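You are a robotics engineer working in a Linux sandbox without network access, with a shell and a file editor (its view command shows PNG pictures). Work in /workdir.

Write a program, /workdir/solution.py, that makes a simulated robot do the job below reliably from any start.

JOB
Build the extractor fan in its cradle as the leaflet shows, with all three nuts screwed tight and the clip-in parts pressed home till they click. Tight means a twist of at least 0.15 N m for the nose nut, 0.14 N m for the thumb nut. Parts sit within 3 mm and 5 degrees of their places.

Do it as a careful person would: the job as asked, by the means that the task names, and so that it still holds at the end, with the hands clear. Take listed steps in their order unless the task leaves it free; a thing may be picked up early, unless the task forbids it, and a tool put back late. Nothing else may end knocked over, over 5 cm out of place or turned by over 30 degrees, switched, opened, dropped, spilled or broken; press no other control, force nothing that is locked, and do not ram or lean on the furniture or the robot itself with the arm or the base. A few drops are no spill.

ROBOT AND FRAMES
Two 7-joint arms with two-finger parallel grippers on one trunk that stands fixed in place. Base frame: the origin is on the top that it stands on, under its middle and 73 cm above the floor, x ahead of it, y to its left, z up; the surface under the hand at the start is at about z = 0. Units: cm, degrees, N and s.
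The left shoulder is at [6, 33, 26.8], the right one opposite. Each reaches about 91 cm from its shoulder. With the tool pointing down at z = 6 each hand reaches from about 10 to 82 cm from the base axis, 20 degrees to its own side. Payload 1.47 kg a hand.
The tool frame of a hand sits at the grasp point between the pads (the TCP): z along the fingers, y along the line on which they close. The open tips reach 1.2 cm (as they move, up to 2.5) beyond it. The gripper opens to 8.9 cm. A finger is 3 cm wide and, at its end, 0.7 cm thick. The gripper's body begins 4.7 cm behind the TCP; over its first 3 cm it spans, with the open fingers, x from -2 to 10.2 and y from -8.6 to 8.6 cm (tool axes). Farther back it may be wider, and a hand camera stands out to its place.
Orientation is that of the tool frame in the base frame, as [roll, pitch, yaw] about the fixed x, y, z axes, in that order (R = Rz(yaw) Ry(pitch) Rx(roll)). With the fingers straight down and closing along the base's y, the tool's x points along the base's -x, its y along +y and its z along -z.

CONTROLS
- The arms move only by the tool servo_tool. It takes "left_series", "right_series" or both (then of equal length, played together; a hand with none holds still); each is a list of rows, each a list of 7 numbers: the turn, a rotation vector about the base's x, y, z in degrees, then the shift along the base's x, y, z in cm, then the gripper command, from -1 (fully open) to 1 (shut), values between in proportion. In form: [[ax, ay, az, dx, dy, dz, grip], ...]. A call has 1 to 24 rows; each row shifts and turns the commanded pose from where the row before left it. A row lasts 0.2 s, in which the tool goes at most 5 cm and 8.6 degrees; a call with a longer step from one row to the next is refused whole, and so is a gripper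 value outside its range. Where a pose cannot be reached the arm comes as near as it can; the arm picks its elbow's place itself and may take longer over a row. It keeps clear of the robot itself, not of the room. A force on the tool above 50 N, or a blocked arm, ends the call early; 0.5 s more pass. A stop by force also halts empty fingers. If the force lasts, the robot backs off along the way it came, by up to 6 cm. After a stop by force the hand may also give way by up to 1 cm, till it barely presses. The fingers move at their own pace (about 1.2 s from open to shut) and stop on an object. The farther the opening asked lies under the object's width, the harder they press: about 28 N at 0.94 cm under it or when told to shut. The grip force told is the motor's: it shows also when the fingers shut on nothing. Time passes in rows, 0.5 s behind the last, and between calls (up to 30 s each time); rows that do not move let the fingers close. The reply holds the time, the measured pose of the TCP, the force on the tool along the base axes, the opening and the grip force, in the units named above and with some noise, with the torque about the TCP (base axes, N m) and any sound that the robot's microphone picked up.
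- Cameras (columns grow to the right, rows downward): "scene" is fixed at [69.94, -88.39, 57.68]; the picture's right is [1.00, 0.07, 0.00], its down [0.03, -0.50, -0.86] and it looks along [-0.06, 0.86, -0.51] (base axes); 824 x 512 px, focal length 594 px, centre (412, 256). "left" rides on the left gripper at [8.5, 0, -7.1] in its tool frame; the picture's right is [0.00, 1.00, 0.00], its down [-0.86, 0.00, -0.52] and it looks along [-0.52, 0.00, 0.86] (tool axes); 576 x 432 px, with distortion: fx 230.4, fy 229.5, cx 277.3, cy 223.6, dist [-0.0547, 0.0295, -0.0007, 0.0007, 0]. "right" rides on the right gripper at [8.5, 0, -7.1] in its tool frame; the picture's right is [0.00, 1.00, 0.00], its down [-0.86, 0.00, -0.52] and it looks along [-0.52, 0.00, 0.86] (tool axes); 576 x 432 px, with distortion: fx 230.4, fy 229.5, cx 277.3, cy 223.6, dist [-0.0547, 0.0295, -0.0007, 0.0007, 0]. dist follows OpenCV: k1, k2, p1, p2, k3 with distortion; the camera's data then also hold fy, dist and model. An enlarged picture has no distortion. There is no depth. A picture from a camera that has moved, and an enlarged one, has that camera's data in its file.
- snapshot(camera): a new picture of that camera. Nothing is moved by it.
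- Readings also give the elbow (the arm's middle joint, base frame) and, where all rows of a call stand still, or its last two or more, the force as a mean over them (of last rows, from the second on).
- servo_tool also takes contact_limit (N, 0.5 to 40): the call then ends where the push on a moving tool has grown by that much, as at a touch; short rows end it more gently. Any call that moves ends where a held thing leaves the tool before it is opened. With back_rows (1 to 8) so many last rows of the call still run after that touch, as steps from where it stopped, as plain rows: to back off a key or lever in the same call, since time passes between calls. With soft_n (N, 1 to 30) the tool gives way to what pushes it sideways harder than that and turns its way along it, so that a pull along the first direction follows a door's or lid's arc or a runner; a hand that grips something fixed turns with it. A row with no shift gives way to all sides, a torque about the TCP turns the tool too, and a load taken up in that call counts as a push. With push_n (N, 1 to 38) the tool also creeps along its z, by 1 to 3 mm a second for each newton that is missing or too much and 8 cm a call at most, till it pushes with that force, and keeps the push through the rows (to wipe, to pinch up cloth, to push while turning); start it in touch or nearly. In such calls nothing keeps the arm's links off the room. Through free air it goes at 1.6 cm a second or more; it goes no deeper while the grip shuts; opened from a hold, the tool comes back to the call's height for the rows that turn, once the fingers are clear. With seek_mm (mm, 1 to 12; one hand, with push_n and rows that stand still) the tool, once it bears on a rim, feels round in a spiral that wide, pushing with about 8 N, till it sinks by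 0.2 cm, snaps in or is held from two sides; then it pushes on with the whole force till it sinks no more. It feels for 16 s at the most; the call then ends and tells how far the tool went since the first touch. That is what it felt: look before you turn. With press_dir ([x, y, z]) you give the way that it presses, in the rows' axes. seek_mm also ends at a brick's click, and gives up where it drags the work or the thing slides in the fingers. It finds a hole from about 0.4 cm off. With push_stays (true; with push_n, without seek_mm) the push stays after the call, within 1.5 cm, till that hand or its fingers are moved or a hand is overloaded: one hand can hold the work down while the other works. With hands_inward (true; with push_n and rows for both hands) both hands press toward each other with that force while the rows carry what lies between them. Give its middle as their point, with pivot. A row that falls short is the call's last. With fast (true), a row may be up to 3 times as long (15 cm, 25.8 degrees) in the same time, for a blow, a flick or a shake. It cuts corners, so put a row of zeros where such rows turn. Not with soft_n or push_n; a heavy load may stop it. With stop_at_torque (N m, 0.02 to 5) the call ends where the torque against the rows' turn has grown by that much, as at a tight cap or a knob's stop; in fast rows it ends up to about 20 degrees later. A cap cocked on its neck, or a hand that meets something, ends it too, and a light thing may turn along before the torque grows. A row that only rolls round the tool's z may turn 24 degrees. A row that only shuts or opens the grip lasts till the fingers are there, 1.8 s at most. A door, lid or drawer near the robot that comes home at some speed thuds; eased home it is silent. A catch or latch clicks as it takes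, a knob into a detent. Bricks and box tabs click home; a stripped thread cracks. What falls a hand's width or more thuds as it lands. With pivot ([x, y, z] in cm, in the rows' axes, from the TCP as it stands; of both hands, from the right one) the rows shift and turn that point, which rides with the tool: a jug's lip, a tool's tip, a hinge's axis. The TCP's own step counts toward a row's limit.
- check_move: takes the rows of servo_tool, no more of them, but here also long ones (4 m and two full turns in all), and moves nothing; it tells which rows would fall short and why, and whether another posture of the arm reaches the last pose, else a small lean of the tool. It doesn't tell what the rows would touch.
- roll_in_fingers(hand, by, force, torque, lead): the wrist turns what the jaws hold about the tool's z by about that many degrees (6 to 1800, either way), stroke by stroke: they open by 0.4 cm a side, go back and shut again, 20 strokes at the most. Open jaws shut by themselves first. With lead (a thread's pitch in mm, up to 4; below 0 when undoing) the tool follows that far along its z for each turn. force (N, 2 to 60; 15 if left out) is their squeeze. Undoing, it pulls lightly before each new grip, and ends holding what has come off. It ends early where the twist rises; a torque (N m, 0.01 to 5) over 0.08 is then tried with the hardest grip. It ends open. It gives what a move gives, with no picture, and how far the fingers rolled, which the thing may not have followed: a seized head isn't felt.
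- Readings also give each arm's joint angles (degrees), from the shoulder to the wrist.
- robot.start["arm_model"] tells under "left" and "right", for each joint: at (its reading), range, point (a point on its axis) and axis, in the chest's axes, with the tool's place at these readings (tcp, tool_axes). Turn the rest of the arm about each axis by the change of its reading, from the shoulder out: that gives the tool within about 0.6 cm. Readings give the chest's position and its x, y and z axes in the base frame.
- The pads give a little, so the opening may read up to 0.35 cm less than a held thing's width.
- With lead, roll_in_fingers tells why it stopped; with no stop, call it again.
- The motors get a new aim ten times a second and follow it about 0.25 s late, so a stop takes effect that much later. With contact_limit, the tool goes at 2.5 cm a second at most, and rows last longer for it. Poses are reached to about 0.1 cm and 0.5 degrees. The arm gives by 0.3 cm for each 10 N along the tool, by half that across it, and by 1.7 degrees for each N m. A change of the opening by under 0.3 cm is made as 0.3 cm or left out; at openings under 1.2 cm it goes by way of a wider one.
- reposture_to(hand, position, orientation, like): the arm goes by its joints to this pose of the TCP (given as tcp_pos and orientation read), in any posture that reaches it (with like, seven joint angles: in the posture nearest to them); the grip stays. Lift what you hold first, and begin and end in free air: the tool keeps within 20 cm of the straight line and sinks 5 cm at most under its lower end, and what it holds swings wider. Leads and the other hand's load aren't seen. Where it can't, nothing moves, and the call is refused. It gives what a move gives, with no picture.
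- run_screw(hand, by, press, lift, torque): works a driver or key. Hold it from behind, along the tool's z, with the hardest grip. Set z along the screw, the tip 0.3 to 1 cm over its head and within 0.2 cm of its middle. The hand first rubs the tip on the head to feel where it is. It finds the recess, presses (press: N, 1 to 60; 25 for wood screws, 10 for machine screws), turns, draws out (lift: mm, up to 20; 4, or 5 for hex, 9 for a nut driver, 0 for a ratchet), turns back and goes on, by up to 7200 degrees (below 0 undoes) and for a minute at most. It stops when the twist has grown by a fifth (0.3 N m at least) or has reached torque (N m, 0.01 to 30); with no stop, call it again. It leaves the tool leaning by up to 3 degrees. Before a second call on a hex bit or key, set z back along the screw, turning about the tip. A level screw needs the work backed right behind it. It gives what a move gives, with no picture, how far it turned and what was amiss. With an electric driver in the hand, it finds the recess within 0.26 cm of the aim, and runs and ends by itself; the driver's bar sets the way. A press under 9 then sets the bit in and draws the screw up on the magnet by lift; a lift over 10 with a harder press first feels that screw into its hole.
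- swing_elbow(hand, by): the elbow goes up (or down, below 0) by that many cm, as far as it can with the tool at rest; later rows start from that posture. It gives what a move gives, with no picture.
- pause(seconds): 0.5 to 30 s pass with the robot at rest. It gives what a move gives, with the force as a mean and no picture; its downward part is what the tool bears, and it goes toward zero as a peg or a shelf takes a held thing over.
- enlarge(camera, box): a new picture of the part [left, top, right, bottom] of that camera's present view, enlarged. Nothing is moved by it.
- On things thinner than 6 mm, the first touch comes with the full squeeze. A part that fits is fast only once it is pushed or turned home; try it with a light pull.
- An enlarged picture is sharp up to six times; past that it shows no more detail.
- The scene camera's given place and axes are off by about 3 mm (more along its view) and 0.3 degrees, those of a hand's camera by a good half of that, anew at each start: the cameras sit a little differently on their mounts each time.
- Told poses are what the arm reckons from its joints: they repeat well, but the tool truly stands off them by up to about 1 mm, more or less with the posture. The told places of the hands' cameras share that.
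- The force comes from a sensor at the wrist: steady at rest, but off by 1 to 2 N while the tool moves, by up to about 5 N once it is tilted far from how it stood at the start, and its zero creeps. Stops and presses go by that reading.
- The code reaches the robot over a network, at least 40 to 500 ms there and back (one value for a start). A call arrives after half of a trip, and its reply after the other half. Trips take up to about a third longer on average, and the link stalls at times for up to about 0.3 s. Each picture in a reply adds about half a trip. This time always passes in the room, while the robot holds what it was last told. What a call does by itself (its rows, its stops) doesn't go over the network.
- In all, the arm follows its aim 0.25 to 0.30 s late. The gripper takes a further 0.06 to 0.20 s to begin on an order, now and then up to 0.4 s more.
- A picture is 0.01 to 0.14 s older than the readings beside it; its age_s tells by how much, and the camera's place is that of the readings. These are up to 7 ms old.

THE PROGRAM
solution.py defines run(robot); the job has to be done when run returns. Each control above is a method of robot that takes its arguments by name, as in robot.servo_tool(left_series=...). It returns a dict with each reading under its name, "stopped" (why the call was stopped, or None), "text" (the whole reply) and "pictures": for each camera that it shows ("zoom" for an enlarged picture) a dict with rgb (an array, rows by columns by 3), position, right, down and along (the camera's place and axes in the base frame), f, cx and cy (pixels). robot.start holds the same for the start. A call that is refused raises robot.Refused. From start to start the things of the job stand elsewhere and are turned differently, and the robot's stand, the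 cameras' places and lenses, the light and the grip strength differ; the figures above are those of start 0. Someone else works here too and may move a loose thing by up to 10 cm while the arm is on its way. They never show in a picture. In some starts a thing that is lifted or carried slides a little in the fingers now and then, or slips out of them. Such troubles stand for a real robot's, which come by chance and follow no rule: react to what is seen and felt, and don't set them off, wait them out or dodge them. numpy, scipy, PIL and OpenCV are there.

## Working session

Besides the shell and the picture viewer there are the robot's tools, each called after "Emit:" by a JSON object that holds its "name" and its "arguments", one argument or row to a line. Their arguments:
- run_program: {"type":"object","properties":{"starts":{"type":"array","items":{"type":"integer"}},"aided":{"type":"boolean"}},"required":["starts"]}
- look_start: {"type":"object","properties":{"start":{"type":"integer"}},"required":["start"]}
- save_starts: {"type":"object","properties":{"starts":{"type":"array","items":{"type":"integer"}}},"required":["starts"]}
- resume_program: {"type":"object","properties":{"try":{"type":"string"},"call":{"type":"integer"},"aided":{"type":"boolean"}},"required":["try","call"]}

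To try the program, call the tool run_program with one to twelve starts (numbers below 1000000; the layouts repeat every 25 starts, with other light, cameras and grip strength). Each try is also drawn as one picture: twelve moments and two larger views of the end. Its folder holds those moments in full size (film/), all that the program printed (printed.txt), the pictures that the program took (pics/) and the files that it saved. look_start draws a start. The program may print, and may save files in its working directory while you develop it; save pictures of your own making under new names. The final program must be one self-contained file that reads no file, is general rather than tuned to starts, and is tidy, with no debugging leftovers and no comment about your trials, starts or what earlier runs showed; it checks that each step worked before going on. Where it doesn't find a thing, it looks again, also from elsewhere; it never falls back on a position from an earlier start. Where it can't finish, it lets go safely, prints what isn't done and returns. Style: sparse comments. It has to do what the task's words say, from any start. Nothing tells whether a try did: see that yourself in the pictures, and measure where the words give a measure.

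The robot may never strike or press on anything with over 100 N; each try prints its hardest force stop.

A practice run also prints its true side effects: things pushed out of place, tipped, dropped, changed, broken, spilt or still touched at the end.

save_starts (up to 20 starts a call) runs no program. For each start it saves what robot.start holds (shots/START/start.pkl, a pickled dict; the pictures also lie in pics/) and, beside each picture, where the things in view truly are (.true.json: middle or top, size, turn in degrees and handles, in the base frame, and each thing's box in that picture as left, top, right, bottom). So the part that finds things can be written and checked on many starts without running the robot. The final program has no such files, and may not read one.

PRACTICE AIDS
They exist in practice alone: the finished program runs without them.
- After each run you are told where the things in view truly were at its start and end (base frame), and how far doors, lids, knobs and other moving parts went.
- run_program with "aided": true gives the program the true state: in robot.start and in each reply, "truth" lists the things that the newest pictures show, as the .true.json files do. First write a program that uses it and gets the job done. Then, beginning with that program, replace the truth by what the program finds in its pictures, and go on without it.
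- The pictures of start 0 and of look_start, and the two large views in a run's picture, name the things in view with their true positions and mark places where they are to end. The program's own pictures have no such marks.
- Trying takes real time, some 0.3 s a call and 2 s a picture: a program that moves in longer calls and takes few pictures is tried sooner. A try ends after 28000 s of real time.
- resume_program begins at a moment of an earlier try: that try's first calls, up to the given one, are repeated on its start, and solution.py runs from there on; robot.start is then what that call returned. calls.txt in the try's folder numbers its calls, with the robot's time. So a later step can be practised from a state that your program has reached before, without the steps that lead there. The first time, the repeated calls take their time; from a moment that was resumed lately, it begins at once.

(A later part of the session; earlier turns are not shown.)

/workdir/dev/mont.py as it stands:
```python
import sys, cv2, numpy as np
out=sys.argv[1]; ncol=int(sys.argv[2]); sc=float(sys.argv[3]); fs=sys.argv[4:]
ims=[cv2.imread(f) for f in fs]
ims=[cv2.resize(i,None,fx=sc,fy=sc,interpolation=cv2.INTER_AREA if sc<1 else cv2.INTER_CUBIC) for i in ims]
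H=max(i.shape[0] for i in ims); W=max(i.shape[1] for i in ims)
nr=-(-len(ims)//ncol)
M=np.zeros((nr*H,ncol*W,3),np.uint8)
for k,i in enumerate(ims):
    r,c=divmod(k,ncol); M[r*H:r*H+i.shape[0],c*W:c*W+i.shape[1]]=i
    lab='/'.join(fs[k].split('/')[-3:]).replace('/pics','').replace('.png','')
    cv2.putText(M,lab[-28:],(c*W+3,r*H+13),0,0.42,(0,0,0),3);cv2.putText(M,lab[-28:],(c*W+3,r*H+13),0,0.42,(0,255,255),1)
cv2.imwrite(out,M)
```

Emit:
{"name": "run_program", "arguments": {
  "starts": [1,3,5,7,9,11,13,15,17,21]
}}

```text
start 1: the program ran to its end; ended at 1051 s after 558 calls; force stops 0; side effects: none; picture: runs/052_start1/film.png
truly, at the start (base frame, cm): fan motor middle [72.3, -6.0, 4.0], turned 29.0 degrees; impeller middle [35.5, 26.0, 2.2], turned 165.0 degrees; front frame middle [49.1, -31.8, 3.4], turned 87.0 degrees; motor hood middle [54.3, 14.2, 2.2], turned -11.0 degrees; nose nut middle [70.7, 15.5, 1.0], turned -64.0 degrees; terminal block middle [42.0, -44.0, 2.0], turned -72.0 degrees; capacitor middle [38.7, -17.6, 2.1], turned -86.0 degrees; timer module middle [55.8, -19.8, 1.8], turned -58.0 degrees; wiring cover middle [65.4, -40.1, 3.0], turned 66.0 degrees; pilot lens middle [36.3, -33.9, 0.8], turned -63.0 degrees; thumb nut middle [63.3, 12.0, 2.1], turned 90.0 degrees; thumb nut middle [63.3, 17.2, 2.1], turned 90.0 degrees; grille slat middle [62.3, 27.5, 2.0], turned 90.0 degrees; grille slat middle [56.0, 24.6, 1.7], turned 91.0 degrees; grille slat middle [53.3, 27.5, 2.0], turned 90.0 degrees; grille slat middle [48.8, 27.5, 2.0], turned 90.0 degrees
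truly, at the end (base frame, cm): fan motor middle [55.3, -7.5, 5.6], turned -90.0 degrees; impeller middle [55.2, -7.4, 6.9], turned 119.0 degrees; front frame middle [55.2, -7.4, 9.3], turned -90.0 degrees; motor hood middle [55.3, -7.5, 4.3], turned 180.0 degrees; nose nut middle [70.7, 15.5, 1.0], turned -64.0 degrees; terminal block middle [42.0, -44.0, 2.0], turned -72.0 degrees; capacitor middle [38.7, -17.7, 2.1], turned -86.0 degrees; timer module middle [55.8, -19.8, 1.8], turned -58.0 degrees; wiring cover middle [65.4, -40.1, 3.0], turned 66.0 degrees; pilot lens middle [36.3, -33.9, 0.8], turned -63.0 degrees; thumb nut middle [63.3, 12.0, 2.1], turned 90.0 degrees; thumb nut middle [63.3, 17.2, 2.1], turned 90.0 degrees; grille slat middle [55.2, -7.4, 11.6], turned -90.0 degrees; grille slat middle [57.7, -7.4, 11.6], turned -90.0 degrees; grille slat middle [60.2, -7.4, 11.6], turned -90.0 degrees; grille slat middle [52.7, -7.4, 11.6], turned -90.0 degrees

start 3: the program ran to its end; ended at 809 s after 476 calls; force stops 0; side effects: none; picture: runs/052_start3/film.png
truly, at the start (base frame, cm): fan motor middle [68.5, 18.8, 4.9], turned -8.0 degrees; impeller middle [41.9, 14.1, 2.6], turned -16.0 degrees; front frame middle [47.6, -26.8, 3.4], turned 88.0 degrees; motor hood middle [54.8, 16.0, 2.2], turned 90.0 degrees; nose nut middle [68.7, 26.5, 2.2], turned -161.0 degrees; terminal block middle [42.5, -44.0, 2.0], turned 153.0 degrees; capacitor middle [35.2, -37.4, 0.9], turned 170.0 degrees; timer module middle [29.2, -34.8, 0.6], turned -113.0 degrees; wiring cover middle [62.3, -29.5, 3.0], turned 90.0 degrees; pilot lens middle [68.8, -31.3, 2.0], turned 142.0 degrees; thumb nut middle [63.3, 12.0, 2.1], turned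 90.0 degrees; thumb nut middle [63.3, 17.2, 2.1], turned 90.0 degrees; grille slat middle [62.3, 27.5, 2.0], turned 90.0 degrees; grille slat middle [57.8, 27.5, 2.0], turned 90.0 degrees; grille slat middle [53.3, 27.5, 2.0], turned 90.0 degrees; grille slat middle [48.8, 27.5, 2.0], turned 90.0 degrees
truly, at the end (base frame, cm): fan motor middle [55.3, -7.6, 5.6], turned 0.0 degrees; impeller middle [55.3, -7.5, 6.9], turned -88.0 degrees; front frame middle [55.2, -7.6, 9.3], turned 90.0 degrees; motor hood middle [55.3, -7.5, 4.3], turned -90.0 degrees; nose nut middle [68.7, 26.5, 2.2], turned -161.0 degrees; terminal block middle [42.5, -44.0, 2.0], turned 153.0 degrees; capacitor middle [35.2, -37.4, 0.9], turned 170.0 degrees; timer module middle [29.2, -34.8, 0.6], turned -113.0 degrees; wiring cover middle [62.3, -29.5, 3.0], turned 90.0 degrees; pilot lens middle [68.8, -31.3, 2.0], turned 142.0 degrees; thumb nut middle [63.3, 12.0, 2.1], turned 90.0 degrees; thumb nut middle [63.3, 17.2, 2.1], turned 90.0 degrees; grille slat middle [55.2, -7.6, 11.6], turned -90.0 degrees; grille slat middle [57.7, -7.6, 11.6], turned 90.0 degrees; grille slat middle [52.7, -7.6, 11.6], turned -90.0 degrees; grille slat middle [60.2, -7.6, 11.6], turned 90.0 degrees

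start 5: the program ran to its end; ended at 1888 s after 1059 calls; force stops 0; side effects: none; picture: runs/052_start5/film.png
truly, at the start (base frame, cm): fan motor middle [72.2, 9.6, 4.0], turned -66.0 degrees; impeller middle [42.0, 11.5, 2.6], turned -73.0 degrees; front frame middle [47.3, -29.5, 3.4], turned 90.0 degrees; motor hood middle [54.8, 16.0, 2.2], turned 90.0 degrees; nose nut middle [69.1, 25.9, 2.2], turned -15.0 degrees; terminal block middle [39.3, -44.0, 2.0], turned 66.0 degrees; capacitor middle [67.4, -27.6, 2.1], turned 62.0 degrees; timer module middle [65.2, -44.0, 1.8], turned -42.0 degrees; wiring cover middle [62.3, -29.5, 3.0], turned 90.0 degrees; pilot lens middle [48.8, -40.3, 2.0], turned -4.0 degrees; thumb nut middle [63.3, 12.0, 2.1], turned 90.0 degrees; thumb nut middle [59.8, 17.1, 2.1], turned 7.0 degrees; grille slat middle [62.3, 27.5, 2.0], turned 90.0 degrees; grille slat middle [58.7, 31.3, 1.7], turned -88.0 degrees; grille slat middle [53.3, 27.5, 2.0], turned 90.0 degrees; grille slat middle [48.8, 27.5, 2.0], turned 90.0 degrees
truly, at the end (base frame, cm): fan motor middle [55.2, -7.6, 5.6], turned 90.0 degrees; impeller middle [55.3, -7.5, 6.9], turned -151.0 degrees; front frame middle [55.2, -7.7, 9.3], turned 90.0 degrees; motor hood middle [55.3, -7.6, 4.3], turned -90.0 degrees; nose nut middle [69.1, 25.9, 2.2], turned -15.0 degrees; terminal block middle [39.3, -44.0, 2.0], turned 66.0 degrees; capacitor middle [67.5, -27.5, 2.1], turned 62.0 degrees; timer module middle [65.2, -44.0, 1.8], turned -42.0 degrees; wiring cover middle [62.3, -29.5, 3.0], turned 90.0 degrees; pilot lens middle [48.8, -40.3, 2.0], turned -4.0 degrees; thumb nut middle [63.3, 12.0, 2.1], turned 90.0 degrees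; thumb nut middle [59.8, 17.1, 2.1], turned 7.0 degrees; grille slat middle [60.2, -7.7, 11.6], turned 90.0 degrees; grille slat middle [55.2, -7.7, 11.6], turned -90.0 degrees; grille slat middle [50.2, -7.7, 11.6], turned -90.0 degrees; grille slat middle [52.7, -7.7, 11.6], turned 90.0 degrees
GAVE UP 15 slat the slat has not clicked

start 7: the program ran to its end; ended at 901 s after 502 calls; force stops 0; side effects: none; picture: runs/052_start7/film.png
truly, at the start (base frame, cm): fan motor middle [54.8, 8.0, 4.9], turned 90.0 degrees; impeller middle [35.3, 22.4, 2.1], turned -22.0 degrees; front frame middle [47.3, -29.5, 3.4], turned 90.0 degrees; motor hood middle [54.8, 16.0, 2.2], turned 90.0 degrees; nose nut middle [68.7, 11.5, 2.2], turned 172.0 degrees; terminal block middle [38.8, -44.3, 2.0], turned 89.0 degrees; capacitor middle [52.0, -40.7, 2.1], turned 130.0 degrees; timer module middle [68.7, -19.3, 1.8], turned -176.0 degrees; wiring cover middle [60.8, -27.5, 3.0], turned 92.0 degrees; pilot lens middle [67.9, -28.2, 2.0], turned 58.0 degrees; thumb nut middle [47.3, 13.2, 2.1], turned -69.0 degrees; thumb nut middle [63.3, 17.2, 2.1], turned 90.0 degrees; grille slat middle [62.3, 27.5, 2.0], turned 90.0 degrees; grille slat middle [57.8, 27.5, 2.0], turned 90.0 degrees; grille slat middle [53.3, 27.5, 2.0], turned 90.0 degrees; grille slat middle [48.8, 27.5, 2.0], turned 90.0 degrees
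truly, at the end (base frame, cm): fan motor middle [55.4, -7.6, 5.6], turned 1.0 degrees; impeller middle [55.4, -7.5, 6.9], turned -88.0 degrees; front frame middle [55.3, -7.7, 9.3], turned 90.0 degrees; motor hood middle [55.3, -7.6, 4.3], turned 1.0 degrees; nose nut middle [68.7, 11.5, 2.2], turned 172.0 degrees; terminal block middle [38.8, -44.3, 2.0], turned 89.0 degrees; capacitor middle [51.9, -40.8, 2.1], turned -149.0 degrees; timer module middle [68.7, -19.3, 1.8], turned -176.0 degrees; wiring cover middle [60.8, -27.5, 3.0], turned 92.0 degrees; pilot lens middle [67.9, -28.2, 2.0], turned 58.0 degrees; thumb nut middle [47.3, 13.2, 2.1], turned -69.0 degrees; thumb nut middle [63.3, 17.2, 2.1], turned 90.0 degrees; grille slat middle [57.8, -7.7, 11.6], turned -90.0 degrees; grille slat middle [55.3, -7.7, 11.6], turned -90.0 degrees; grille slat middle [52.8, -7.7, 11.6], turned -90.0 degrees; grille slat middle [40.7, 23.9, 1.7], turned -26.0 degrees
GAVE UP 16 slat the left arm was stopped on its way
While letting go: the slat is not where it was.

start 9: the program ran to its end; ended at 1497 s after 753 calls; force stops 0; side effects: none; picture: runs/052_start9/film.png
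truly, at the start (base frame, cm): fan motor middle [71.6, -0.4, 4.3], turned 49.0 degrees; impeller middle [43.8, 11.5, 2.6], turned 90.0 degrees; front frame middle [47.3, -29.5, 3.4], turned 90.0 degrees; motor hood middle [58.2, 13.0, 2.2], turned 84.0 degrees; nose nut middle [60.1, 6.5, 2.2], turned -66.0 degrees; terminal block middle [52.6, -40.1, 2.0], turned -150.0 degrees; capacitor middle [47.3, -40.4, 2.1], turned 81.0 degrees; timer module middle [44.3, -41.0, 1.8], turned 85.0 degrees; wiring cover middle [66.8, -30.1, 3.0], turned 84.0 degrees; pilot lens middle [58.6, -33.7, 2.0], turned -133.0 degrees; thumb nut middle [63.3, 12.0, 2.1], turned 90.0 degrees; thumb nut middle [52.8, 14.4, 2.1], turned -101.0 degrees; grille slat middle [62.3, 27.5, 2.0], turned 90.0 degrees; grille slat middle [57.8, 27.5, 2.0], turned 90.0 degrees; grille slat middle [53.3, 27.5, 2.0], turned 90.0 degrees; grille slat middle [48.8, 27.5, 2.0], turned 90.0 degrees
truly, at the end (base frame, cm): fan motor middle [55.3, -7.5, 5.6], turned -90.0 degrees; impeller middle [55.4, -7.6, 6.9], turned -2.0 degrees; front frame middle [55.3, -7.5, 9.3], turned 90.0 degrees; motor hood middle [55.3, -7.5, 4.3], turned -90.0 degrees; nose nut middle [60.1, 6.6, 2.2], turned -66.0 degrees; terminal block middle [52.6, -40.1, 2.0], turned -150.0 degrees; capacitor middle [47.3, -40.3, 2.1], turned 98.0 degrees; timer module middle [44.3, -41.0, 1.8], turned 85.0 degrees; wiring cover middle [66.8, -30.1, 3.0], turned 84.0 degrees; pilot lens middle [58.6, -33.7, 2.0], turned -133.0 degrees; thumb nut middle [63.3, 12.0, 2.1], turned 90.0 degrees; thumb nut middle [52.8, 14.4, 2.1], turned -101.0 degrees; grille slat middle [55.3, -7.5, 11.6], turned -90.0 degrees; grille slat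 middle [60.3, -7.5, 11.6], turned -90.0 degrees; grille slat middle [52.8, -7.5, 11.6], turned -90.0 degrees; grille slat middle [50.3, -7.6, 11.6], turned -90.0 degrees

start 11: the program ran to its end; ended at 1096 s after 549 calls; force stops 0; side effects: none; picture: runs/052_start11/film.png
truly, at the start (base frame, cm): fan motor middle [72.3, 21.8, 4.1], turned -14.0 degrees; impeller middle [43.8, 11.5, 2.6], turned 90.0 degrees; front frame middle [47.3, -29.5, 3.4], turned 90.0 degrees; motor hood middle [57.8, 16.5, 2.2], turned -141.0 degrees; nose nut middle [70.5, 0.3, 1.6], turned -33.0 degrees; terminal block middle [38.9, -44.6, 2.0], turned 142.0 degrees; capacitor middle [34.1, -34.3, 0.9], turned -3.0 degrees; timer module middle [69.9, -39.7, 1.5], turned -128.0 degrees; wiring cover middle [68.3, -25.9, 3.0], turned -65.0 degrees; pilot lens middle [59.0, -42.6, 2.0], turned 119.0 degrees; thumb nut middle [63.3, 12.0, 2.1], turned 90.0 degrees; thumb nut middle [63.3, 17.2, 2.1], turned 90.0 degrees; grille slat middle [62.3, 27.5, 2.0], turned 90.0 degrees; grille slat middle [57.8, 27.5, 2.0], turned 90.0 degrees; grille slat middle [53.5, 30.5, 1.7], turned 90.0 degrees; grille slat middle [48.8, 27.5, 2.0], turned 90.0 degrees
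truly, at the end (base frame, cm): fan motor middle [55.3, -7.5, 5.6], turned -180.0 degrees; impeller middle [55.4, -7.5, 6.9], turned 17.0 degrees; front frame middle [55.2, -7.6, 9.3], turned 90.0 degrees; motor hood middle [55.3, -7.5, 4.3], turned 90.0 degrees; nose nut middle [70.5, 0.3, 1.6], turned -32.0 degrees; terminal block middle [38.9, -44.5, 2.0], turned 142.0 degrees; capacitor middle [34.1, -34.3, 0.9], turned -3.0 degrees; timer module middle [70.1, -39.7, 1.5], turned -127.0 degrees; wiring cover middle [68.3, -25.9, 3.0], turned -65.0 degrees; pilot lens middle [59.0, -42.6, 2.0], turned 119.0 degrees; thumb nut middle [63.3, 12.0, 2.1], turned 90.0 degrees; thumb nut middle [63.3, 17.2, 2.1], turned 90.0 degrees; grille slat middle [55.2, -7.6, 11.6], turned -90.0 degrees; grille slat middle [52.7, -7.6, 11.6], turned -90.0 degrees; grille slat middle [57.7, -7.6, 11.6], turned -90.0 degrees; grille slat middle [60.2, -7.6, 11.6], turned 90.0 degrees

start 13: the program ran to its end; ended at 1293 s after 779 calls; force stops 0; side effects: none; picture: runs/052_start13/film.png
truly, at the start (base frame, cm): fan motor middle [68.7, 14.7, 4.9], turned -43.0 degrees; impeller middle [36.3, 19.7, 2.4], turned -177.0 degrees; front frame middle [47.3, -29.5, 3.4], turned 90.0 degrees; motor hood middle [53.4, 11.9, 2.2], turned -30.0 degrees; nose nut middle [70.4, 8.4, 1.6], turned -86.0 degrees; terminal block middle [40.0, -16.9, 2.0], turned 111.0 degrees; capacitor middle [58.0, -18.3, 2.1], turned 141.0 degrees; timer module middle [63.1, -40.6, 1.8], turned -149.0 degrees; wiring cover middle [66.6, -29.0, 3.0], turned 68.0 degrees; pilot lens middle [68.0, -41.2, 2.0], turned 139.0 degrees; thumb nut middle [46.1, 17.5, 2.1],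 turned 36.0 degrees; thumb nut middle [56.6, 20.9, 2.1], turned -3.0 degrees; grille slat middle [63.7, 26.1, 1.7], turned 80.0 degrees; grille slat middle [59.0, 30.5, 1.7], turned -81.0 degrees; grille slat middle [53.3, 27.5, 2.0], turned 90.0 degrees; grille slat middle [48.8, 27.5, 2.0], turned 90.0 degrees
truly, at the end (base frame, cm): fan motor middle [55.3, -7.6, 5.6], turned 0.0 degrees; impeller middle [55.3, -7.5, 6.9], turned 120.0 degrees; front frame middle [55.2, -7.5, 9.3], turned 90.0 degrees; motor hood middle [55.3, -7.5, 4.3], turned 180.0 degrees; nose nut middle [70.4, 8.4, 1.6], turned -87.0 degrees; terminal block middle [40.0, -16.9, 2.0], turned 111.0 degrees; capacitor middle [57.9, -18.3, 2.1], turned 142.0 degrees; timer module middle [63.1, -40.6, 1.8], turned -149.0 degrees; wiring cover middle [66.6, -29.0, 3.0], turned 68.0 degrees; pilot lens middle [68.0, -41.2, 2.0], turned 139.0 degrees; thumb nut middle [46.1, 17.5, 2.1], turned 36.0 degrees; thumb nut middle [56.6, 20.9, 2.1], turned -3.0 degrees; grille slat middle [55.2, -7.5, 11.6], turned 90.0 degrees; grille slat middle [60.2, -7.5, 11.6], turned -90.0 degrees; grille slat middle [52.7, -7.5, 11.6], turned -90.0 degrees; grille slat middle [57.7, -7.5, 11.6], turned -90.0 degrees

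start 15: the program ran to its end; ended at 1646 s after 736 calls; force stops 0; side effects: none; picture: runs/052_start15/film.png
truly, at the start (base frame, cm): fan motor middle [66.8, 23.5, 4.9], turned 144.0 degrees; impeller middle [43.8, 11.5, 2.6], turned 90.0 degrees; front frame middle [47.3, -29.5, 3.4], turned 90.0 degrees; motor hood middle [54.7, 14.8, 2.2], turned -161.0 degrees; nose nut middle [62.1, 7.1, 2.2], turned 68.0 degrees; terminal block middle [40.0, -41.5, 2.0], turned 74.0 degrees; capacitor middle [53.9, -18.3, 2.1], turned 80.0 degrees; timer module middle [70.1, -33.1, 1.5], turned -122.0 degrees; wiring cover middle [62.9, -26.8, 3.0], turned 84.0 degrees; pilot lens middle [50.6, -43.9, 2.0], turned -58.0 degrees; thumb nut middle [63.3, 12.0, 2.1], turned 90.0 degrees; thumb nut middle [63.3, 17.2, 2.1], turned 90.0 degrees; grille slat middle [62.3, 27.5, 2.0], turned 90.0 degrees; grille slat middle [57.8, 27.5, 2.0], turned 90.0 degrees; grille slat middle [53.3, 27.5, 2.0], turned 90.0 degrees; grille slat middle [48.8, 27.5, 2.0], turned 90.0 degrees
truly, at the end (base frame, cm): fan motor middle [55.4, -7.8, 5.8], turned 179.0 degrees; impeller middle [55.4, -7.7, 7.1], turned 8.0 degrees; front frame middle [55.2, -7.8, 9.5], turned 90.0 degrees; motor hood middle [55.3, -7.8, 4.5], turned 89.0 degrees; nose nut middle [62.1, 7.1, 2.2], turned 68.0 degrees; terminal block middle [40.0, -41.5, 2.0], turned 74.0 degrees; capacitor middle [53.9, -18.2, 2.1], turned 80.0 degrees; timer module middle [70.3, -33.1, 1.4], turned -120.0 degrees; wiring cover middle [62.9, -26.8, 3.0], turned 84.0 degrees; pilot lens middle [50.6, -43.9, 2.0], turned -58.0 degrees; thumb nut middle [63.3, 12.0, 2.1], turned 90.0 degrees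; thumb nut middle [63.3, 17.2, 2.1], turned 90.0 degrees; grille slat middle [60.2, -7.8, 11.8], turned 90.0 degrees; grille slat middle [55.2, -7.7, 11.8], turned -90.0 degrees; grille slat middle [52.7, -7.7, 11.8], turned -90.0 degrees; grille slat middle [57.7, -7.7, 11.8], turned 90.0 degrees
GAVE UP 16 slat the slat is not where it was

start 17: the program ran to its end; ended at 1356 s after 711 calls; force stops 0; side effects: none; picture: runs/052_start17/film.png
truly, at the start (base frame, cm): fan motor middle [54.8, 8.0, 4.9], turned 90.0 degrees; impeller middle [43.8, 11.5, 2.6], turned 90.0 degrees; front frame middle [47.3, -29.5, 3.4], turned 90.0 degrees; motor hood middle [52.5, 16.9, 2.2], turned 163.0 degrees; nose nut middle [66.8, 23.2, 2.2], turned -165.0 degrees; terminal block middle [53.4, -41.2, 2.0], turned 1.0 degrees; capacitor middle [67.7, -32.6, 2.1], turned 42.0 degrees; timer module middle [59.0, -40.6, 1.8], turned 9.0 degrees; wiring cover middle [62.3, -29.5, 3.0], turned 90.0 degrees; pilot lens middle [67.4, -40.0, 2.0], turned -37.0 degrees; thumb nut middle [63.2, 15.6, 2.1], turned -64.0 degrees; thumb nut middle [58.8, 15.5, 2.1], turned -39.0 degrees; grille slat middle [62.3, 27.5, 2.0], turned 90.0 degrees; grille slat middle [57.8, 27.5, 2.0], turned 90.0 degrees; grille slat middle [53.3, 27.5, 2.0], turned 90.0 degrees; grille slat middle [48.8, 27.5, 2.0], turned 90.0 degrees
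truly, at the end (base frame, cm): fan motor middle [55.3, -7.5, 5.6], turned 0.0 degrees; impeller middle [55.3, -7.5, 6.9], turned 15.0 degrees; front frame middle [55.3, -7.4, 9.3], turned 90.0 degrees; motor hood middle [55.3, -7.5, 4.3], turned -90.0 degrees; nose nut middle [66.8, 23.2, 2.2], turned -165.0 degrees; terminal block middle [53.4, -41.2, 2.0], turned 1.0 degrees; capacitor middle [67.5, -32.6, 2.1], turned -173.0 degrees; timer module middle [59.0, -40.6, 1.8], turned 9.0 degrees; wiring cover middle [62.3, -29.5, 3.0], turned 90.0 degrees; pilot lens middle [67.4, -40.0, 2.0], turned -37.0 degrees; thumb nut middle [63.2, 15.6, 2.1], turned -64.0 degrees; thumb nut middle [58.8, 15.5, 2.1], turned -39.0 degrees; grille slat middle [55.3, -7.4, 11.6], turned -90.0 degrees; grille slat middle [52.8, -7.4, 11.6], turned -90.0 degrees; grille slat middle [57.8, -7.4, 11.6], turned 90.0 degrees; grille slat middle [50.3, -7.4, 11.6], turned -90.0 degrees

start 21: the program ran to its end; ended at 1151 s after 619 calls; force stops 0; side effects: none; picture: runs/052_start21/film.png
truly, at the start (base frame, cm): fan motor middle [68.1, 9.8, 4.9], turned 50.0 degrees; impeller middle [43.8, 6.5, 2.6], turned 90.0 degrees; front frame middle [47.3, -34.5, 3.4], turned 90.0 degrees; motor hood middle [53.3, 9.2, 2.2], turned 36.0 degrees; nose nut middle [70.3, 3.0, 1.6], turned -90.0 degrees; terminal block middle [34.5, -46.0, 1.1], turned 83.0 degrees; capacitor middle [44.9, -45.2, 2.1], turned 86.0 degrees; timer module middle [68.3, -45.5, 1.8], turned -123.0 degrees; wiring cover middle [64.9, -36.7, 3.0], turned -170.0 degrees; pilot lens middle [66.7, -26.1, 2.0], turned -117.0 degrees; thumb nut middle [59.3, 7.5, 2.1], turned 130.0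 degrees; thumb nut middle [60.3, 12.6, 2.1], turned 116.0 degrees; grille slat middle [62.3, 22.5, 2.0], turned 90.0 degrees; grille slat middle [57.8, 22.5, 2.0], turned 90.0 degrees; grille slat middle [53.3, 22.5, 2.0], turned 90.0 degrees; grille slat middle [46.8, 23.8, 1.7], turned -92.0 degrees
truly, at the end (base frame, cm): fan motor middle [55.3, -12.5, 5.6], turned 90.0 degrees; impeller middle [55.2, -12.5, 6.9], turned 12.0 degrees; front frame middle [55.2, -12.6, 9.3], turned 90.0 degrees; motor hood middle [55.3, -12.5, 4.3], turned -91.0 degrees; nose nut middle [70.3, 3.0, 1.6], turned -90.0 degrees; terminal block middle [34.5, -46.0, 1.1], turned 83.0 degrees; capacitor middle [45.0, -45.6, 2.1], turned -68.0 degrees; timer module middle [68.3, -45.5, 1.8], turned -123.0 degrees; wiring cover middle [64.9, -36.7, 3.0], turned -170.0 degrees; pilot lens middle [66.7, -26.1, 2.0], turned -117.0 degrees; thumb nut middle [59.3, 7.5, 2.1], turned 130.0 degrees; thumb nut middle [60.3, 12.6, 2.1], turned 116.0 degrees; grille slat middle [60.2, -12.6, 11.6], turned -90.0 degrees; grille slat middle [55.2, -12.6, 11.6], turned 90.0 degrees; grille slat middle [52.7, -12.6, 11.6], turned -90.0 degrees; grille slat middle [57.7, -12.6, 11.6], turned 90.0 degrees
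```

```bash
cd /workdir/runs && for s in 1 3 5 7 9 11 13 15 17 21; do echo "#### $s"; sed -n '/== step 12/,$p' 052_start$s/log.txt | grep -E "== step|DROP|TROUBLE|GAVE|found|shoved" | sed -e 's/TROUBLE the .* arm was stopped on its way/ARM/' | cut -c1-95 | awk '{printf "%s\n",$0}' | grep -v "^ARM" | awk '/^found/ && $3+0<0.6 && $3!="on" {next} /^found slat on fan/ && $5+0<0.6 {next} {print}' | sed -e 's/== step \([0-9]*\) slat call [0-9]* /== \1 /' | tr -s ' ' ; done | head -230
```

```text
#### 1
== 12 t=399
== 13 t=448
== 14 t=507
DROP slat at 0.98 [55.6 -6.8 17.5]
found slat 0.78 [60.45 -7.38 9.26] [-104.2 70.4 64.3]
TROUBLE the slat is not where it was
found slat 0.85 [60.41 -7.04 9.83] [-85.1 69.2 85.5]
== 15 t=724
DROP slat at 0.67 [49.8 23.8 9.8]
found slat 0.89 [47.92 26.64 1.16] [-0. -0. 10.5]
== 16 t=837
refused [48.98 13.51 16. ] [-180. -54.8 -130.7] 3 0 reposture_to was refused: it found no wa
DROP slat at 0.75 [58.6 -3.1 18.8]
found slat 0.85 [66.71 3.49 1.65] [ 8.6 90. 16.3]
#### 3
== 12 t=289
== 13 t=333
DROP slat at 0.68 [54.9 4.5 18.5]
found slat 0.84 [60.53 7.31 1.63] [-92.6 90. -29.1]
== 14 t=403
DROP slat at 0.94 [56.2 -5.5 17.6]
found slat 0.81 [56.43 -5.26 9.57] [ 37.9 -39.5 3.1]
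== 15 t=539
refused [ 50.87 -27.71 12.56] [180. -55. -18.9] 0 0 reposture_to was refused: it found no wa
DROP slat at 0.73 [ 45.6 -26.8 13.6]
found slat 0.92 [ 47.72 -32.75 1.23] [-0. -0. 21.]
== 16 t=647
DROP slat at 0.76 [51.1 10.7 13.5]
found slat 0.94 [57.21 12. 1.61] [176.1 90. -78.4]
refused [51.32 21.88 7.08] [-180. -54.6 16.8] 3 0 reposture_to was refused: it found no wa
#### 5
== 12 t=387
DROP slat at 0.86 [51.4 -2.2 18.3]
found slat 0.79 [49.97 -5.18 10.05] [106. 58. 122.3]
found slat 0.84 [48.37 27.64 1.62] [ 3.8 90. -175.5]
== 13 t=719
DROP slat at 0.97 [53.5 -6.5 17.5]
found slat 0.85 [52.51 -6.65 9.25] [43.9 51.7 52.7]
== 14 t=913
DROP slat at 0.91 [47. 30.9 16.3]
found slat 0.86 [48.09 37.43 1.25] [ 70.6 81.5 -114.7]
refused [56.39 26.6 6.99] [-180. -54.9 25.6] 7 0 reposture_to was refused: it found no wa
== 15 t=1052
DROP slat at 0.84 [41.7 19.7 14.2]
found slat 0.92 [44.19 25.51 1.62] [-68.3 90. 90.8]
refused [57.69 26.06 16. ] [ 180. 35.1 -110.1] 3 3 reposture_to was refused: it found no wa
TROUBLE the slat has not clicked
TROUBLE the slat is not where it was
found slat on fan 0.85 [57.79 -7.86 11.11] [-3.6 -1.4 0. ]
TROUBLE the slat has not clicked
TROUBLE the slat is not where it was
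found slat 0.82 [57.65 -8.24 12.88] [-179.5 2.6 180. ]
TROUBLE the slat has not clicked
TROUBLE the slat is not where it was
found slat on fan 0.88 [57.53 -7.98 11.17] [-3.9 -1.2 -1. ]
GAVE UP slat the slat has not clicked
== 16 t=1566
DROP slat at 0.81 [43.7 3.8 20.4]
found slat 0.75 [37.51 11.5 1.59] [ 150.6 90. -169.7]
TROUBLE the slat has not clicked
#### 7
== 12 t=333
== 13 t=372
DROP slat at 0.94 [53.5 -5.2 17.7]
found slat 0.82 [53.55 -5.13 9.47] [ -47.9 -52.6 -160.8]
== 14 t=519
== 15 t=554
DROP slat at 0.83 [60.3 -1.7 17.6]
found slat on fan 0.82 [60.33 -1.89 11.54] [-0.1 -1.1 30.4]
== 16 t=670
DROP slat at 0.98 [ 51.5 -32.2 14.7]
found slat 0.92 [ 58.47 -40.36 1.24] [ 0. -0. 50.4]
TROUBLE the slat has not clicked
GAVE UP slat the left arm was stopped on its way
#### 9
== 12 t=354
DROP slat at 0.86 [51.4 -2. 18.2]
found slat on fan 0.78 [53.72 -5.19 9.69] [ 127.9 43.7 -138.1]
found slat 0.81 [62.31 27.5 1.19] [0. 0. 0.1]
TROUBLE the slat is not where it was
found slat 0.79 [53.73 -5.52 8.75] [ 83.7 54.6 165.5]
== 13 t=727
== 14 t=769
DROP slat at 0.64 [59.3 5.4 17.9]
found slat 0.89 [58.05 3.09 1.61] [-171.9 90. -79.5]
== 15 t=842
DROP slat at 0.84 [43.7 9.2 27.5]
found slat 0.81 [40.68 1.7 1.65] [ 9.6 90. 145.2]
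refused [57.06 19.07 7.28] [180. -54.8 -14.1] 1 0 reposture_to was refused: it found no way t
TROUBLE the slat has not clicked
== 16 t=1174
 shoved [4.6 0.2 0.1] of [4.5 0.2 0. ]
TROUBLE no hand gets at the slat
found slat 0.91 [62.17 3.28 1.69] [-79.9 90. 12.7]
DROP slat at 0.82 [52.3 21.2 18.9]
found slat 0.84 [54.7 26.21 1.64] [ 53.4 90. 134.2]
TROUBLE the slat has not clicked
#### 11
== 12 t=418
== 13 t=472
DROP slat at 0.63 [54.9 6.7 18.6]
found slat 0.87 [57.02 12.3 1.6 ] [-142.3 90. -80.9]
== 14 t=555
== 15 t=601
DROP slat at 0.95 [56.2 24.4 10.3]
found slat 0.94 [56.34 24.71 1.16] [ 0. -0. 26.9]
== 16 t=727
DROP slat at 0.69 [56.5 12.4 11.5]
found slat 0.82 [61.19 16.49 1.64] [-61. 90. 88.7]
TROUBLE the slat has not clicked
#### 13
== 12 t=359
== 13 t=400
DROP slat at 0.9 [53.7 -3.7 17.9]
found slat 0.83 [52.59 -6.63 9.52] [46.4 53. 51.8]
== 14 t=538
DROP slat at 0.85 [46.3 30.4 14.9]
found slat 0.86 [43.48 37.23 1.28] [-126.3 82.6 -76.2]
refused [51.78 10.82 12. ] [180. 34.9 167.6] 2 0 reposture_to was refused: it found no way t
TROUBLE the slat has not clicked
refused [52.52 11.91 12. ] [-180. 35. 118.2] 6 0 reposture_to was refused: it found no wa
== 15 t=797
TROUBLE the jaws met something on their way to the slat
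found slat 0.78 [43.48 37.22 1.31] [-124.5 82.4 -74.5]
DROP slat at 0.62 [57. 16.5 10.9]
found slat 0.93 [50.26 18.72 1.62] [-154.8 90. -137.3]
refused [ 52.55 -30.42 7.11] [180. -54.9 71.7] 2 0 reposture_to was refused: it found no wa
== 16 t=1029
DROP slat at 0.71 [53.5 31.2 13.2]
found slat 0.91 [58.79 36.14 0.92] [ 8.1 12.4 121. ]
TROUBLE the slat has not clicked
#### 15
== 12 t=283
== 13 t=325
DROP slat at 0.95 [53.5 -5.5 17.7]
found slat 0.84 [51.97 -6.83 10.48] [131.3 52.1 151.1]
== 14 t=478
DROP slat at 0.63 [59.4 5.6 17.9]
found slat 0.91 [59.35 5.71 1.15] [ 0. -0. 66.3]
== 15 t=582
DROP slat at 0.68 [62. 3.6 17.8]
found slat 0.95 [68.22 5.07 1.39] [-170.5 89. -50.3]
found capacitor on fan 0.25 [ 54.86 -16.82 7.69] [75.4 -0.2 86.8]
found capacitor 0.77 [ 52.71 -18.03 2.15] [90. 0. 79.6]
== 16 t=800
DROP slat at 0.61 [57.4 8.3 19. ]
found slat 0.82 [57.13 7.53 2.22] [-90.8 81.6 26.8]
refused [55.34 21.33 7.06] [180. -54.6 1. ] 3 0 reposture_to was refused: it found no way t
TROUBLE the slat has not clicked
TROUBLE no hand gets at the slat
found slat 0.82 [60.33 -7.76 11.06] [-0.3 2.6 -0.3]
TROUBLE the slat has not clicked
TROUBLE the slat is not where it was
found slat on fan 0.76 [59.58 -7.76 11.51] [-1.3 0.6 -0.5]
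TROUBLE the slat is not where it was
found slat on fan 0.74 [53.16 -8.12 12.14] [-34. 87. -34.7]
TROUBLE no hand gets at the slat
found slat on fan 0.82 [36.91 10.01 5.7 ] [ 58.1 21.4 -112.7]
GAVE UP slat the slat is not where it was
#### 17
== 12 t=291
DROP slat at 0.75 [51.8 2.3 18.7]
found slat 0.87 [57.4 3.17 1.18] [-0. 0. 86.4]
== 13 t=361
DROP slat at 0.77 [55.5 1. 17.9]
found slat 0.92 [54.12 12.03 1.6 ] [-169.2 90. -137.5]
 shoved [ 7.5 -0.5 -0. ] of [ 7.5 -0.5 0. ]
TROUBLE no hand gets at the slat
found slat 0.89 [64.25 2.69 1.18] [ 0. 0. 86.1]
== 14 t=479
== 15 t=529
DROP slat at 0.78 [48.4 9.1 19.9]
found slat 0.93 [49.32 10.34 1.69] [ -4.4 0.8 134.1]
TROUBLE the slat is not where it was
found slat 0.82 [49.32 10.34 1.66] [ -4.4 0.8 134.1]
TROUBLE the slat is not where it was
found slat 0.81 [48.42 9.46 1.75] [ -4.4 0.8 134.1]
TROUBLE the slat is not where it was
found slat 0.82 [50.05 11.04 1.67] [ -4.2 0.8 134.1]
TROUBLE the slat is not where it was
found slat 0.75 [49.23 10.26 3.28] [-175.6 -0.8 -45.9]
refused [53.09 27.18 12. ] [-180. -55.1 -88.3] 2 1 reposture_to was refused: it found no wa
TROUBLE the slat has not clicked
== 16 t=970
TROUBLE the slat is not where it was
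found slat 0.78 [47.74 11.97 1.65] [-23. 90. 131.8]
DROP slat at 0.69 [45. 29.9 11. ]
found slat 0.86 [47.91 34.76 1.65] [-150.8 90. -11.2]
TROUBLE the slat has not clicked
#### 21
== 12 t=303
DROP slat at 0.74 [48. 12. 9.1]
found slat 0.95 [47.13 11.28 1.19] [ 0. 0. 136.]
== 13 t=375
== 14 t=412
DROP slat at 0.94 [ 56.2 -10.6 17.6]
found slat 0.89 [ 57.62 -11.44 10.31] [-150.3 5.9 0.5]
== 15 t=551
DROP slat at 0.95 [ 58.6 -11.1 17.5]
found slat 0.83 [ 59.18 -12.2 9.9 ] [89.4 68.4 90.7]
== 16 t=773
TROUBLE the slat is not where it was
found slat 0.8 [ 47.7 -32.4 7.7] [ 90. 0. 150.6]
DROP slat at 0.62 [ 43.2 -28.9 16.2]
found slat 0.75 [ 44.58 -37.61 1.68] [13.3 90. 39.7]
refused [ 53. -48.07 12. ] [-180. -55.1 -63.6] 0 0 reposture_to was refused: it found no
refused [ 53.74 -51.2 7.33] [ 180. 35. -155.] 1 0 reposture_to was refused: it found no wa
TROUBLE the slat has not clicked
```

```bash
cd /workdir/runs && sed -n '/== step 15/,/== step 16/p' 052_start5/log.txt | grep -v "pushed\|wiggled\|relaxed" | cut -c1-150 | sed -n '1,110p'
```

```text
== step 15 slat call 567 t=1052
t=1052 slat left slack 0.6 lean 35 -> [45.66 18.02  7.68] [90.  -0.  45.6]
  confirm slat 0.92 1.0 [41.72 13.35  1.63] [ 93.   90.  108.5] [-0.05 -0.05  0.  ]
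  took slat left 1.59 1.6
DROP slat at 0.84 [41.7 19.7 14.2]
TROUBLE the left arm was stopped on its way
found slat  0.92 [44.19 25.51  1.62] [-68.3  90.   90.8]
t=1080 slat left slack 0.6 lean 35 -> [59.   27.6   7.68] [ 90.   -0.  -80.9]
  confirm slat 0.93 1.0 [44.27 25.5   1.64] [  95.3   90.  -105.6] [ 0.08 -0.02  0.02]
  took slat left 1.59 1.6
  hold 0.81 [ 0.   -0.06  0.  ] [-0.1  0.  -0.4] | slid 0.83 [-0.19 -0.04  0.3 ] [-0.4 -0.5 -0.3]
  down [ 0.01  0.04 -0.02]
  confirm slat 0.91 1.0 [59.01 27.61  7.67] [ 89.9  -0.  -80.1] [-0.   -0.03 -0.  ]
t=1107 slat right slack 0.6 lean 55 -> [58.21 27.48  1.19] [  0.    0.  159.9]
  confirm slat 0.88 1.0 [58.88 27.6   7.68] [ 90.   -0.1 -79.4] [-0.13 -0.02  0.  ]
  took slat right 0.92 0.9
refused [57.69 26.06 16.  ] [ 180.    35.1 -110.1] 3 3 reposture_to was refused: it found no way there; nothing moved
  hold 0.75 [-0.    0.01 -0.  ] [ 0.  0. -0.] | slid 0.77 [-0.02  0.02  0.06] [ 0.   0.2 -0.1]
  down [ 0.05 -0.01  0.16]
  confirm slat 0.93 1.0 [58.22 27.61  1.18] [  0.   0. 160.] [-0.05  0.15 -0.  ]
t=1138 slat left slack 0.6 lean 0 -> None
  confirm slat 0.95 1.0 [58.23 27.6   1.18] [  0.    0.  160.1] [ 0.01 -0.01  0.  ]
  took slat left 0.92 0.9
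  hold 0.85 [ 0.   -0.08  0.  ] [-0.   0.1 -0.1] | slid 0.88 [ 0.   -0.08  0.08] [-0.  -0.5 -0.1]
  base 0.89 [-0.16  0.09  0.02] [ 0.01 -0.02  0.1 ]
  lowered 0.59 of 0.7 [ 0.04 -0.04] [-0.2  0.3  0.7] [-0.07 -0.07 -0.03]
  firmer 0.59 [ 0.02 -0.05] [-0.4 -0.1  1.7]
  lifted 0.88 [0.  0.1 0.4]
  hold 0.85 [0.   0.02 0.  ] [-0.   0.2  0. ] | slid 0.86 [0.   0.02 0.16] [-0.  -0.8  0. ]
  base 0.91 [-0.13  0.06  0.03] [0.1  0.01 0.04]
  lowered 0.64 of 0.7 [ 0.01 -0.08] [0.2 0.3 0.8] [-0.1  -0.03 -0.02]
  firmer 0.58 [ 0.   -0.05] [ 0.2 -0.1  3.3]
  sought 0.27 [-0.04 -0.16] None
  verify 0.88 [ 0.02 -0.02 -0.03] [2.4 3.3 0.2] 
  pressing [-0.01 -0.01  0.41]
    stopped: servo_tool stopped in row 2 (left hand): the arm was blocked; the commanded pose is now the measured one
TROUBLE the slat has not clicked
t=1233 slat right slack 0.6 lean 35 -> [58.21 26.68  7.68] [  90.   -0. -180.]
  confirm slat 0.86 0.0 [57.76 -8.41 12.58] [-179.8   -2.9    0. ] [ 0.08 -0.92  0.18]
TROUBLE the slat is not where it was
found slat  0.23 [ 51.5  -21.67   7.96] [ 95.9  21.4 136.7]
found slat on fan 0.85 [57.79 -7.86 11.11] [-3.6 -1.4  0. ]
t=1283 slat right slack 0.6 lean 4 -> None
  confirm slat 0.91 1.0 [57.78 -7.63 11.21] [-5.1  0.  -0.2] [-0.01  0.23  0.11]
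  took slat right 0.92 0.9
  hold 0.83 [-0.   -0.01  0.  ] [0.  0.2 0.1] | slid 0.8 [-0.   -0.01  0.1 ] [ 0.  -0.   0.1]
  base 0.62 [-0.01 -0.03 -0.02] [-0.08  0.04  0.18]
  lowered 0.81 of 0.7 [ 0.1  -0.02] [ 1.3 -0.3 -2.3] [-0.01  0.01 -0.03]
  firmer 0.38 [ 0.08 -0.12] [ 0.9 -0.9 -3.3]
  verify 0.87 [ 0.    0.02 -0.01] [-1.5 -0.9 -0.3] 
  pressing [ 0.08 -0.03  0.45]
TROUBLE the slat has not clicked
t=1354 slat right slack 0.6 lean 35 -> [58.22 26.68  7.68] [  90.    -0.  -179.6]
  confirm slat 0.82 0.0 [57.73 -7.91 12.39] [ 179.4   -0.5 -179.9] [-0.06 -0.34  0.04]
TROUBLE the slat is not where it was
found slat  0.82 [57.65 -8.24 12.88] [-179.5    2.6  180. ]
t=1362 slat right slack 0.6 lean 35 -> [58.17 26.68  7.68] [ 90.   -0.  177.3]
  confirm slat 0.92 1.0 [57.61 -7.61 12.84] [-177.6   -0.3 -179.8] [-0.05  0.63 -0.04]
t=1392 slat right slack 0.3 lean 2 -> None
  confirm slat 0.92 1.0 [57.69 -7.59 11.35] [-4.9  1.4  0. ] [0.09 0.08 0.11]
  took slat right 0.92 0.9
  hold 0.79 [ 0.   -0.04  0.  ] [ 0.   0.1 -0. ] | slid 0.84 [-0.   -0.04 -0.05] [-0.   1.9 -0. ]
  base 0.68 [-0.03 -0.09  0.01] [ 0.07  0.07 -0.02]
  lowered 0.76 of 0.7 [-0.15  0.07] [-0.9 -0.1 -6.1] [ 0.07  0.   -0.05]
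  firmer 0.52 [-0.15  0.09] [ 1.7  0.3 -6.2]
  verify 0.9 [-0.18 -0.   -0.  ] [-2.9  0.2  1. ] 
  pressing [ 0.1  -0.01  0.44]
TROUBLE the slat has not clicked
t=1456 slat right slack 0.6 lean 35 -> [58.21 26.68  7.68] [  90.    -0.  -179.8]
  confirm slat 0.85 0.0 [57.56 -8.12 12.51] [-178.4    0.1  178.9] [-0.21 -0.48  0.13]
TROUBLE the slat is not where it was
found slat  0.28 [ 51.87 -19.95   7.83] [ 93.2  21.2 135. ]
found slat on fan 0.88 [57.53 -7.98 11.17] [-3.9 -1.2 -1. ]
t=1502 slat right slack 0.3 lean 4 -> None
  confirm slat 0.93 1.0 [57.49 -8.07 11.2 ] [-2.6 -0.4 -1. ] [-0.03 -0.1   0.03]
  took slat right 0.92 0.9
  hold 0.82 [-0.   -0.06 -0.  ] [0.  0.  0.1] | slid 0.86 [-0.   -0.06 -0.12] [0.  0.1 0.1]
  base 0.92 [-0.1  -0.15 -0.02] [ 0.16  0.05 -0.02]
  lowered 0.58 of 0.7 [ 0.02 -0.04] [-0.3  0.2  0.1] [ 0.05 -0.06 -0.02]
  firmer 0.25 [-0.   -0.06] [-0.2  0.1 -0.4]
  verify 0.93 [ 0.01  0.04 -0.04] [-1.2 -1.6  0.2] 
  pressing [ 0.03  0.07 -0.  ]
GAVE UP slat the slat has not clicked
== step 16 slat call 868 t=1566
```

```bash
cd /workdir/runs && sed -n '/== step 16/,$p' 052_start7/log.txt | grep -v "pushed\|wiggled\|relaxed" | cut -c1-170 | sed -n '1,90p'
```

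```text
== step 16 slat call 372 t=670
t=670 slat right slack 0.6 lean 35 -> [ 50.56 -32.22   7.68] [ -90.    -0.  -112.2]
  confirm slat 0.94 1.0 [ 48.62 -26.09   1.64] [ 83.3 -90.  -45.4] [-0.03  0.06  0.01]
  took slat right 1.6 1.6
DROP slat at 0.98 [ 51.5 -32.2  14.7]
TROUBLE the right arm was stopped on its way
    stopped: reposture_to stopped (right hand): the held thing left the tool; the commanded pose is now the measured one
TROUBLE the right arm was stopped on its way
found slat  0.92 [ 58.47 -40.36   1.24] [ 0.  -0.  50.4]
t=707 slat right slack 0.6 lean 0 -> None
  confirm slat 0.94 1.0 [ 58.47 -40.43   1.19] [ 0.  -0.  50.4] [ 0.   -0.07 -0.05]
  took slat right 0.88 0.9
  hold 0.75 [ 0.   -0.02  0.  ] [ 0. -0.  0.] | slid 0.85 [-0.   -0.04  0.16] [0.  1.1 0.2]
  base 0.94 [ 0.06 -0.04  0.01] [0.07 0.03 0.29]
  lowered 0.89 of 0.7 [0.01 0.01] [0.1 0.2 0. ] [-0.03 -0.02 -0.02]
  firmer 0.33 [-0.01  0.05] [-0.4  0.2  0.6]
  verify 0.93 [-0.05  0.03 -0.05] [-1.8 -1.8  0.1] 
  pressing [0.06 0.03 0.  ]
TROUBLE the slat has not clicked
t=778 slat right slack 0.6 lean 35 -> [47.5  29.07  7.68] [ 90.   -0.  120.3]
  confirm slat 0.92 1.0 [60.21 -7.75 12.38] [ 179.6    2.1 -180. ] [-0.16 -0.13 -0.02]
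  took slat right 0.92 0.9
  hold 0.84 [ 0.   -0.06  0.  ] [ 0.1 -0.3  0.3] | slid 0.87 [-0.04 -0.07  0.1 ] [ 0.4 -0.8  0.2]
  down [ 0.02  0.01 -0.04]
  confirm slat 0.9 1.0 [47.47 29.06  7.67] [ 90.   -0.  121.7] [-0.05 -0.02 -0.01]
t=819 slat left slack 0.6 lean 35 -> [53.2  23.48  1.19] [0.  0.  1.7]
  confirm slat 0.91 1.0 [47.44 29.03  7.69] [ 90.   -0.  122.7] [-0.03 -0.03  0.02]
  took slat left 0.88 0.9
TROUBLE the left arm was stopped on its way
TROUBLE the left arm was stopped on its way
TROUBLE the left arm was stopped on its way
TROUBLE the left arm was stopped on its way
GAVE UP slat the left arm was stopped on its way
  hold 0.36 [-0.    0.02 -0.  ] [-0.1 -0.   0.1] | slid 0.56 [-0.07 -0.03  0.09] [ 0.2 22.7 -0.1]
  down [ 0.01  0.1  -0.56]
  confirm slat 0.12 0.25 [42.65 25.88  5.87] [54.8 -1.3 59.2] [-0.01  0.01 -0.05]
```

```bash
cd /workdir/runs && tail -42 052_start7/calls.txt | tr '\n' ';'; echo; sed -n '/== step 16/,$p' 052_start7/log.txt | tail -14 | cut -c1-200; ls 052_start7/k*jpg | tail -4; ls 052_start7/pics | tail -8; cd /workdir; python3 dev/mont.py /tmp/m1.png 3 0.8 $(ls runs/052_start7/pics/*_zoom.png | tail -4) runs/052_start7/film/10* runs/052_start7/film/11*
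```

```text
461 818.7 s enlarge;462 819.8 s servo_tool;463 821.4 s servo_tool;464 824.8 s reposture_to;465 827.4 s reposture_to;466 830.3 s reposture_to;467 830.4 s enlarge;468 832.9 s servo_tool;469 834.8 s servo_tool;470 836.2 s servo_tool;471 838.4 s servo_tool;472 842.8 s reposture_to;473 845.1 s servo_tool;474 845.9 s servo_tool;475 850.6 s servo_tool;476 852.8 s servo_tool;477 853.6 s servo_tool;478 856.0 s servo_tool;479 857.7 s reposture_to;480 860.5 s servo_tool;481 862.8 s servo_tool;482 865.0 s servo_tool;483 865.8 s servo_tool;484 869.5 s servo_tool;485 871.8 s servo_tool;486 872.6 s servo_tool;487 873.5 s servo_tool;488 875.9 s reposture_to;489 877.1 s servo_tool;490 879.6 s servo_tool;491 882.6 s servo_tool;492 883.5 s servo_tool;493 886.1 s servo_tool;494 889.1 s reposture_to;495 891.1 s servo_tool;496 891.2 s enlarge;497 892.9 s servo_tool;498 895.2 s servo_tool;499 896.4 s servo_tool;500 898.1 s servo_tool;501 898.2 s enlarge;502 900.6 s reposture_to;
  hold 0.84 [ 0.   -0.06  0.  ] [ 0.1 -0.3  0.3] | slid 0.87 [-0.04 -0.07  0.1 ] [ 0.4 -0.8  0.2]
  down [ 0.02  0.01 -0.04]
  confirm slat 0.9 1.0 [47.47 29.06  7.67] [ 90.   -0.  121.7] [-0.05 -0.02 -0.01]
t=819 slat left slack 0.6 lean 35 -> [53.2  23.48  1.19] [0.  0.  1.7]
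  confirm slat 0.91 1.0 [47.44 29.03  7.69] [ 90.   -0.  122.7] [-0.03 -0.03  0.02]
  took slat left 0.88 0.9
TROUBLE the left arm was stopped on its way
TROUBLE the left arm was stopped on its way
TROUBLE the left arm was stopped on its way
TROUBLE the left arm was stopped on its way
GAVE UP slat the left arm was stopped on its way
  hold 0.36 [-0.    0.02 -0.  ] [-0.1 -0.   0.1] | slid 0.56 [-0.07 -0.03  0.09] [ 0.2 22.7 -0.1]
  down [ 0.01  0.1  -0.56]
  confirm slat 0.12 0.25 [42.65 25.88  5.87] [54.8 -1.3 59.2] [-0.01  0.01 -0.05]
052_start7/k031_base_frame.jpg
052_start7/k032_verify_slat.jpg
052_start7/k033_hold_slat.jpg
052_start7/k034_hold_slat.jpg
508_zoom.json
508_zoom.png
514_zoom.json
514_zoom.png
544_zoom.json
544_zoom.png
550_zoom.json
550_zoom.png
```

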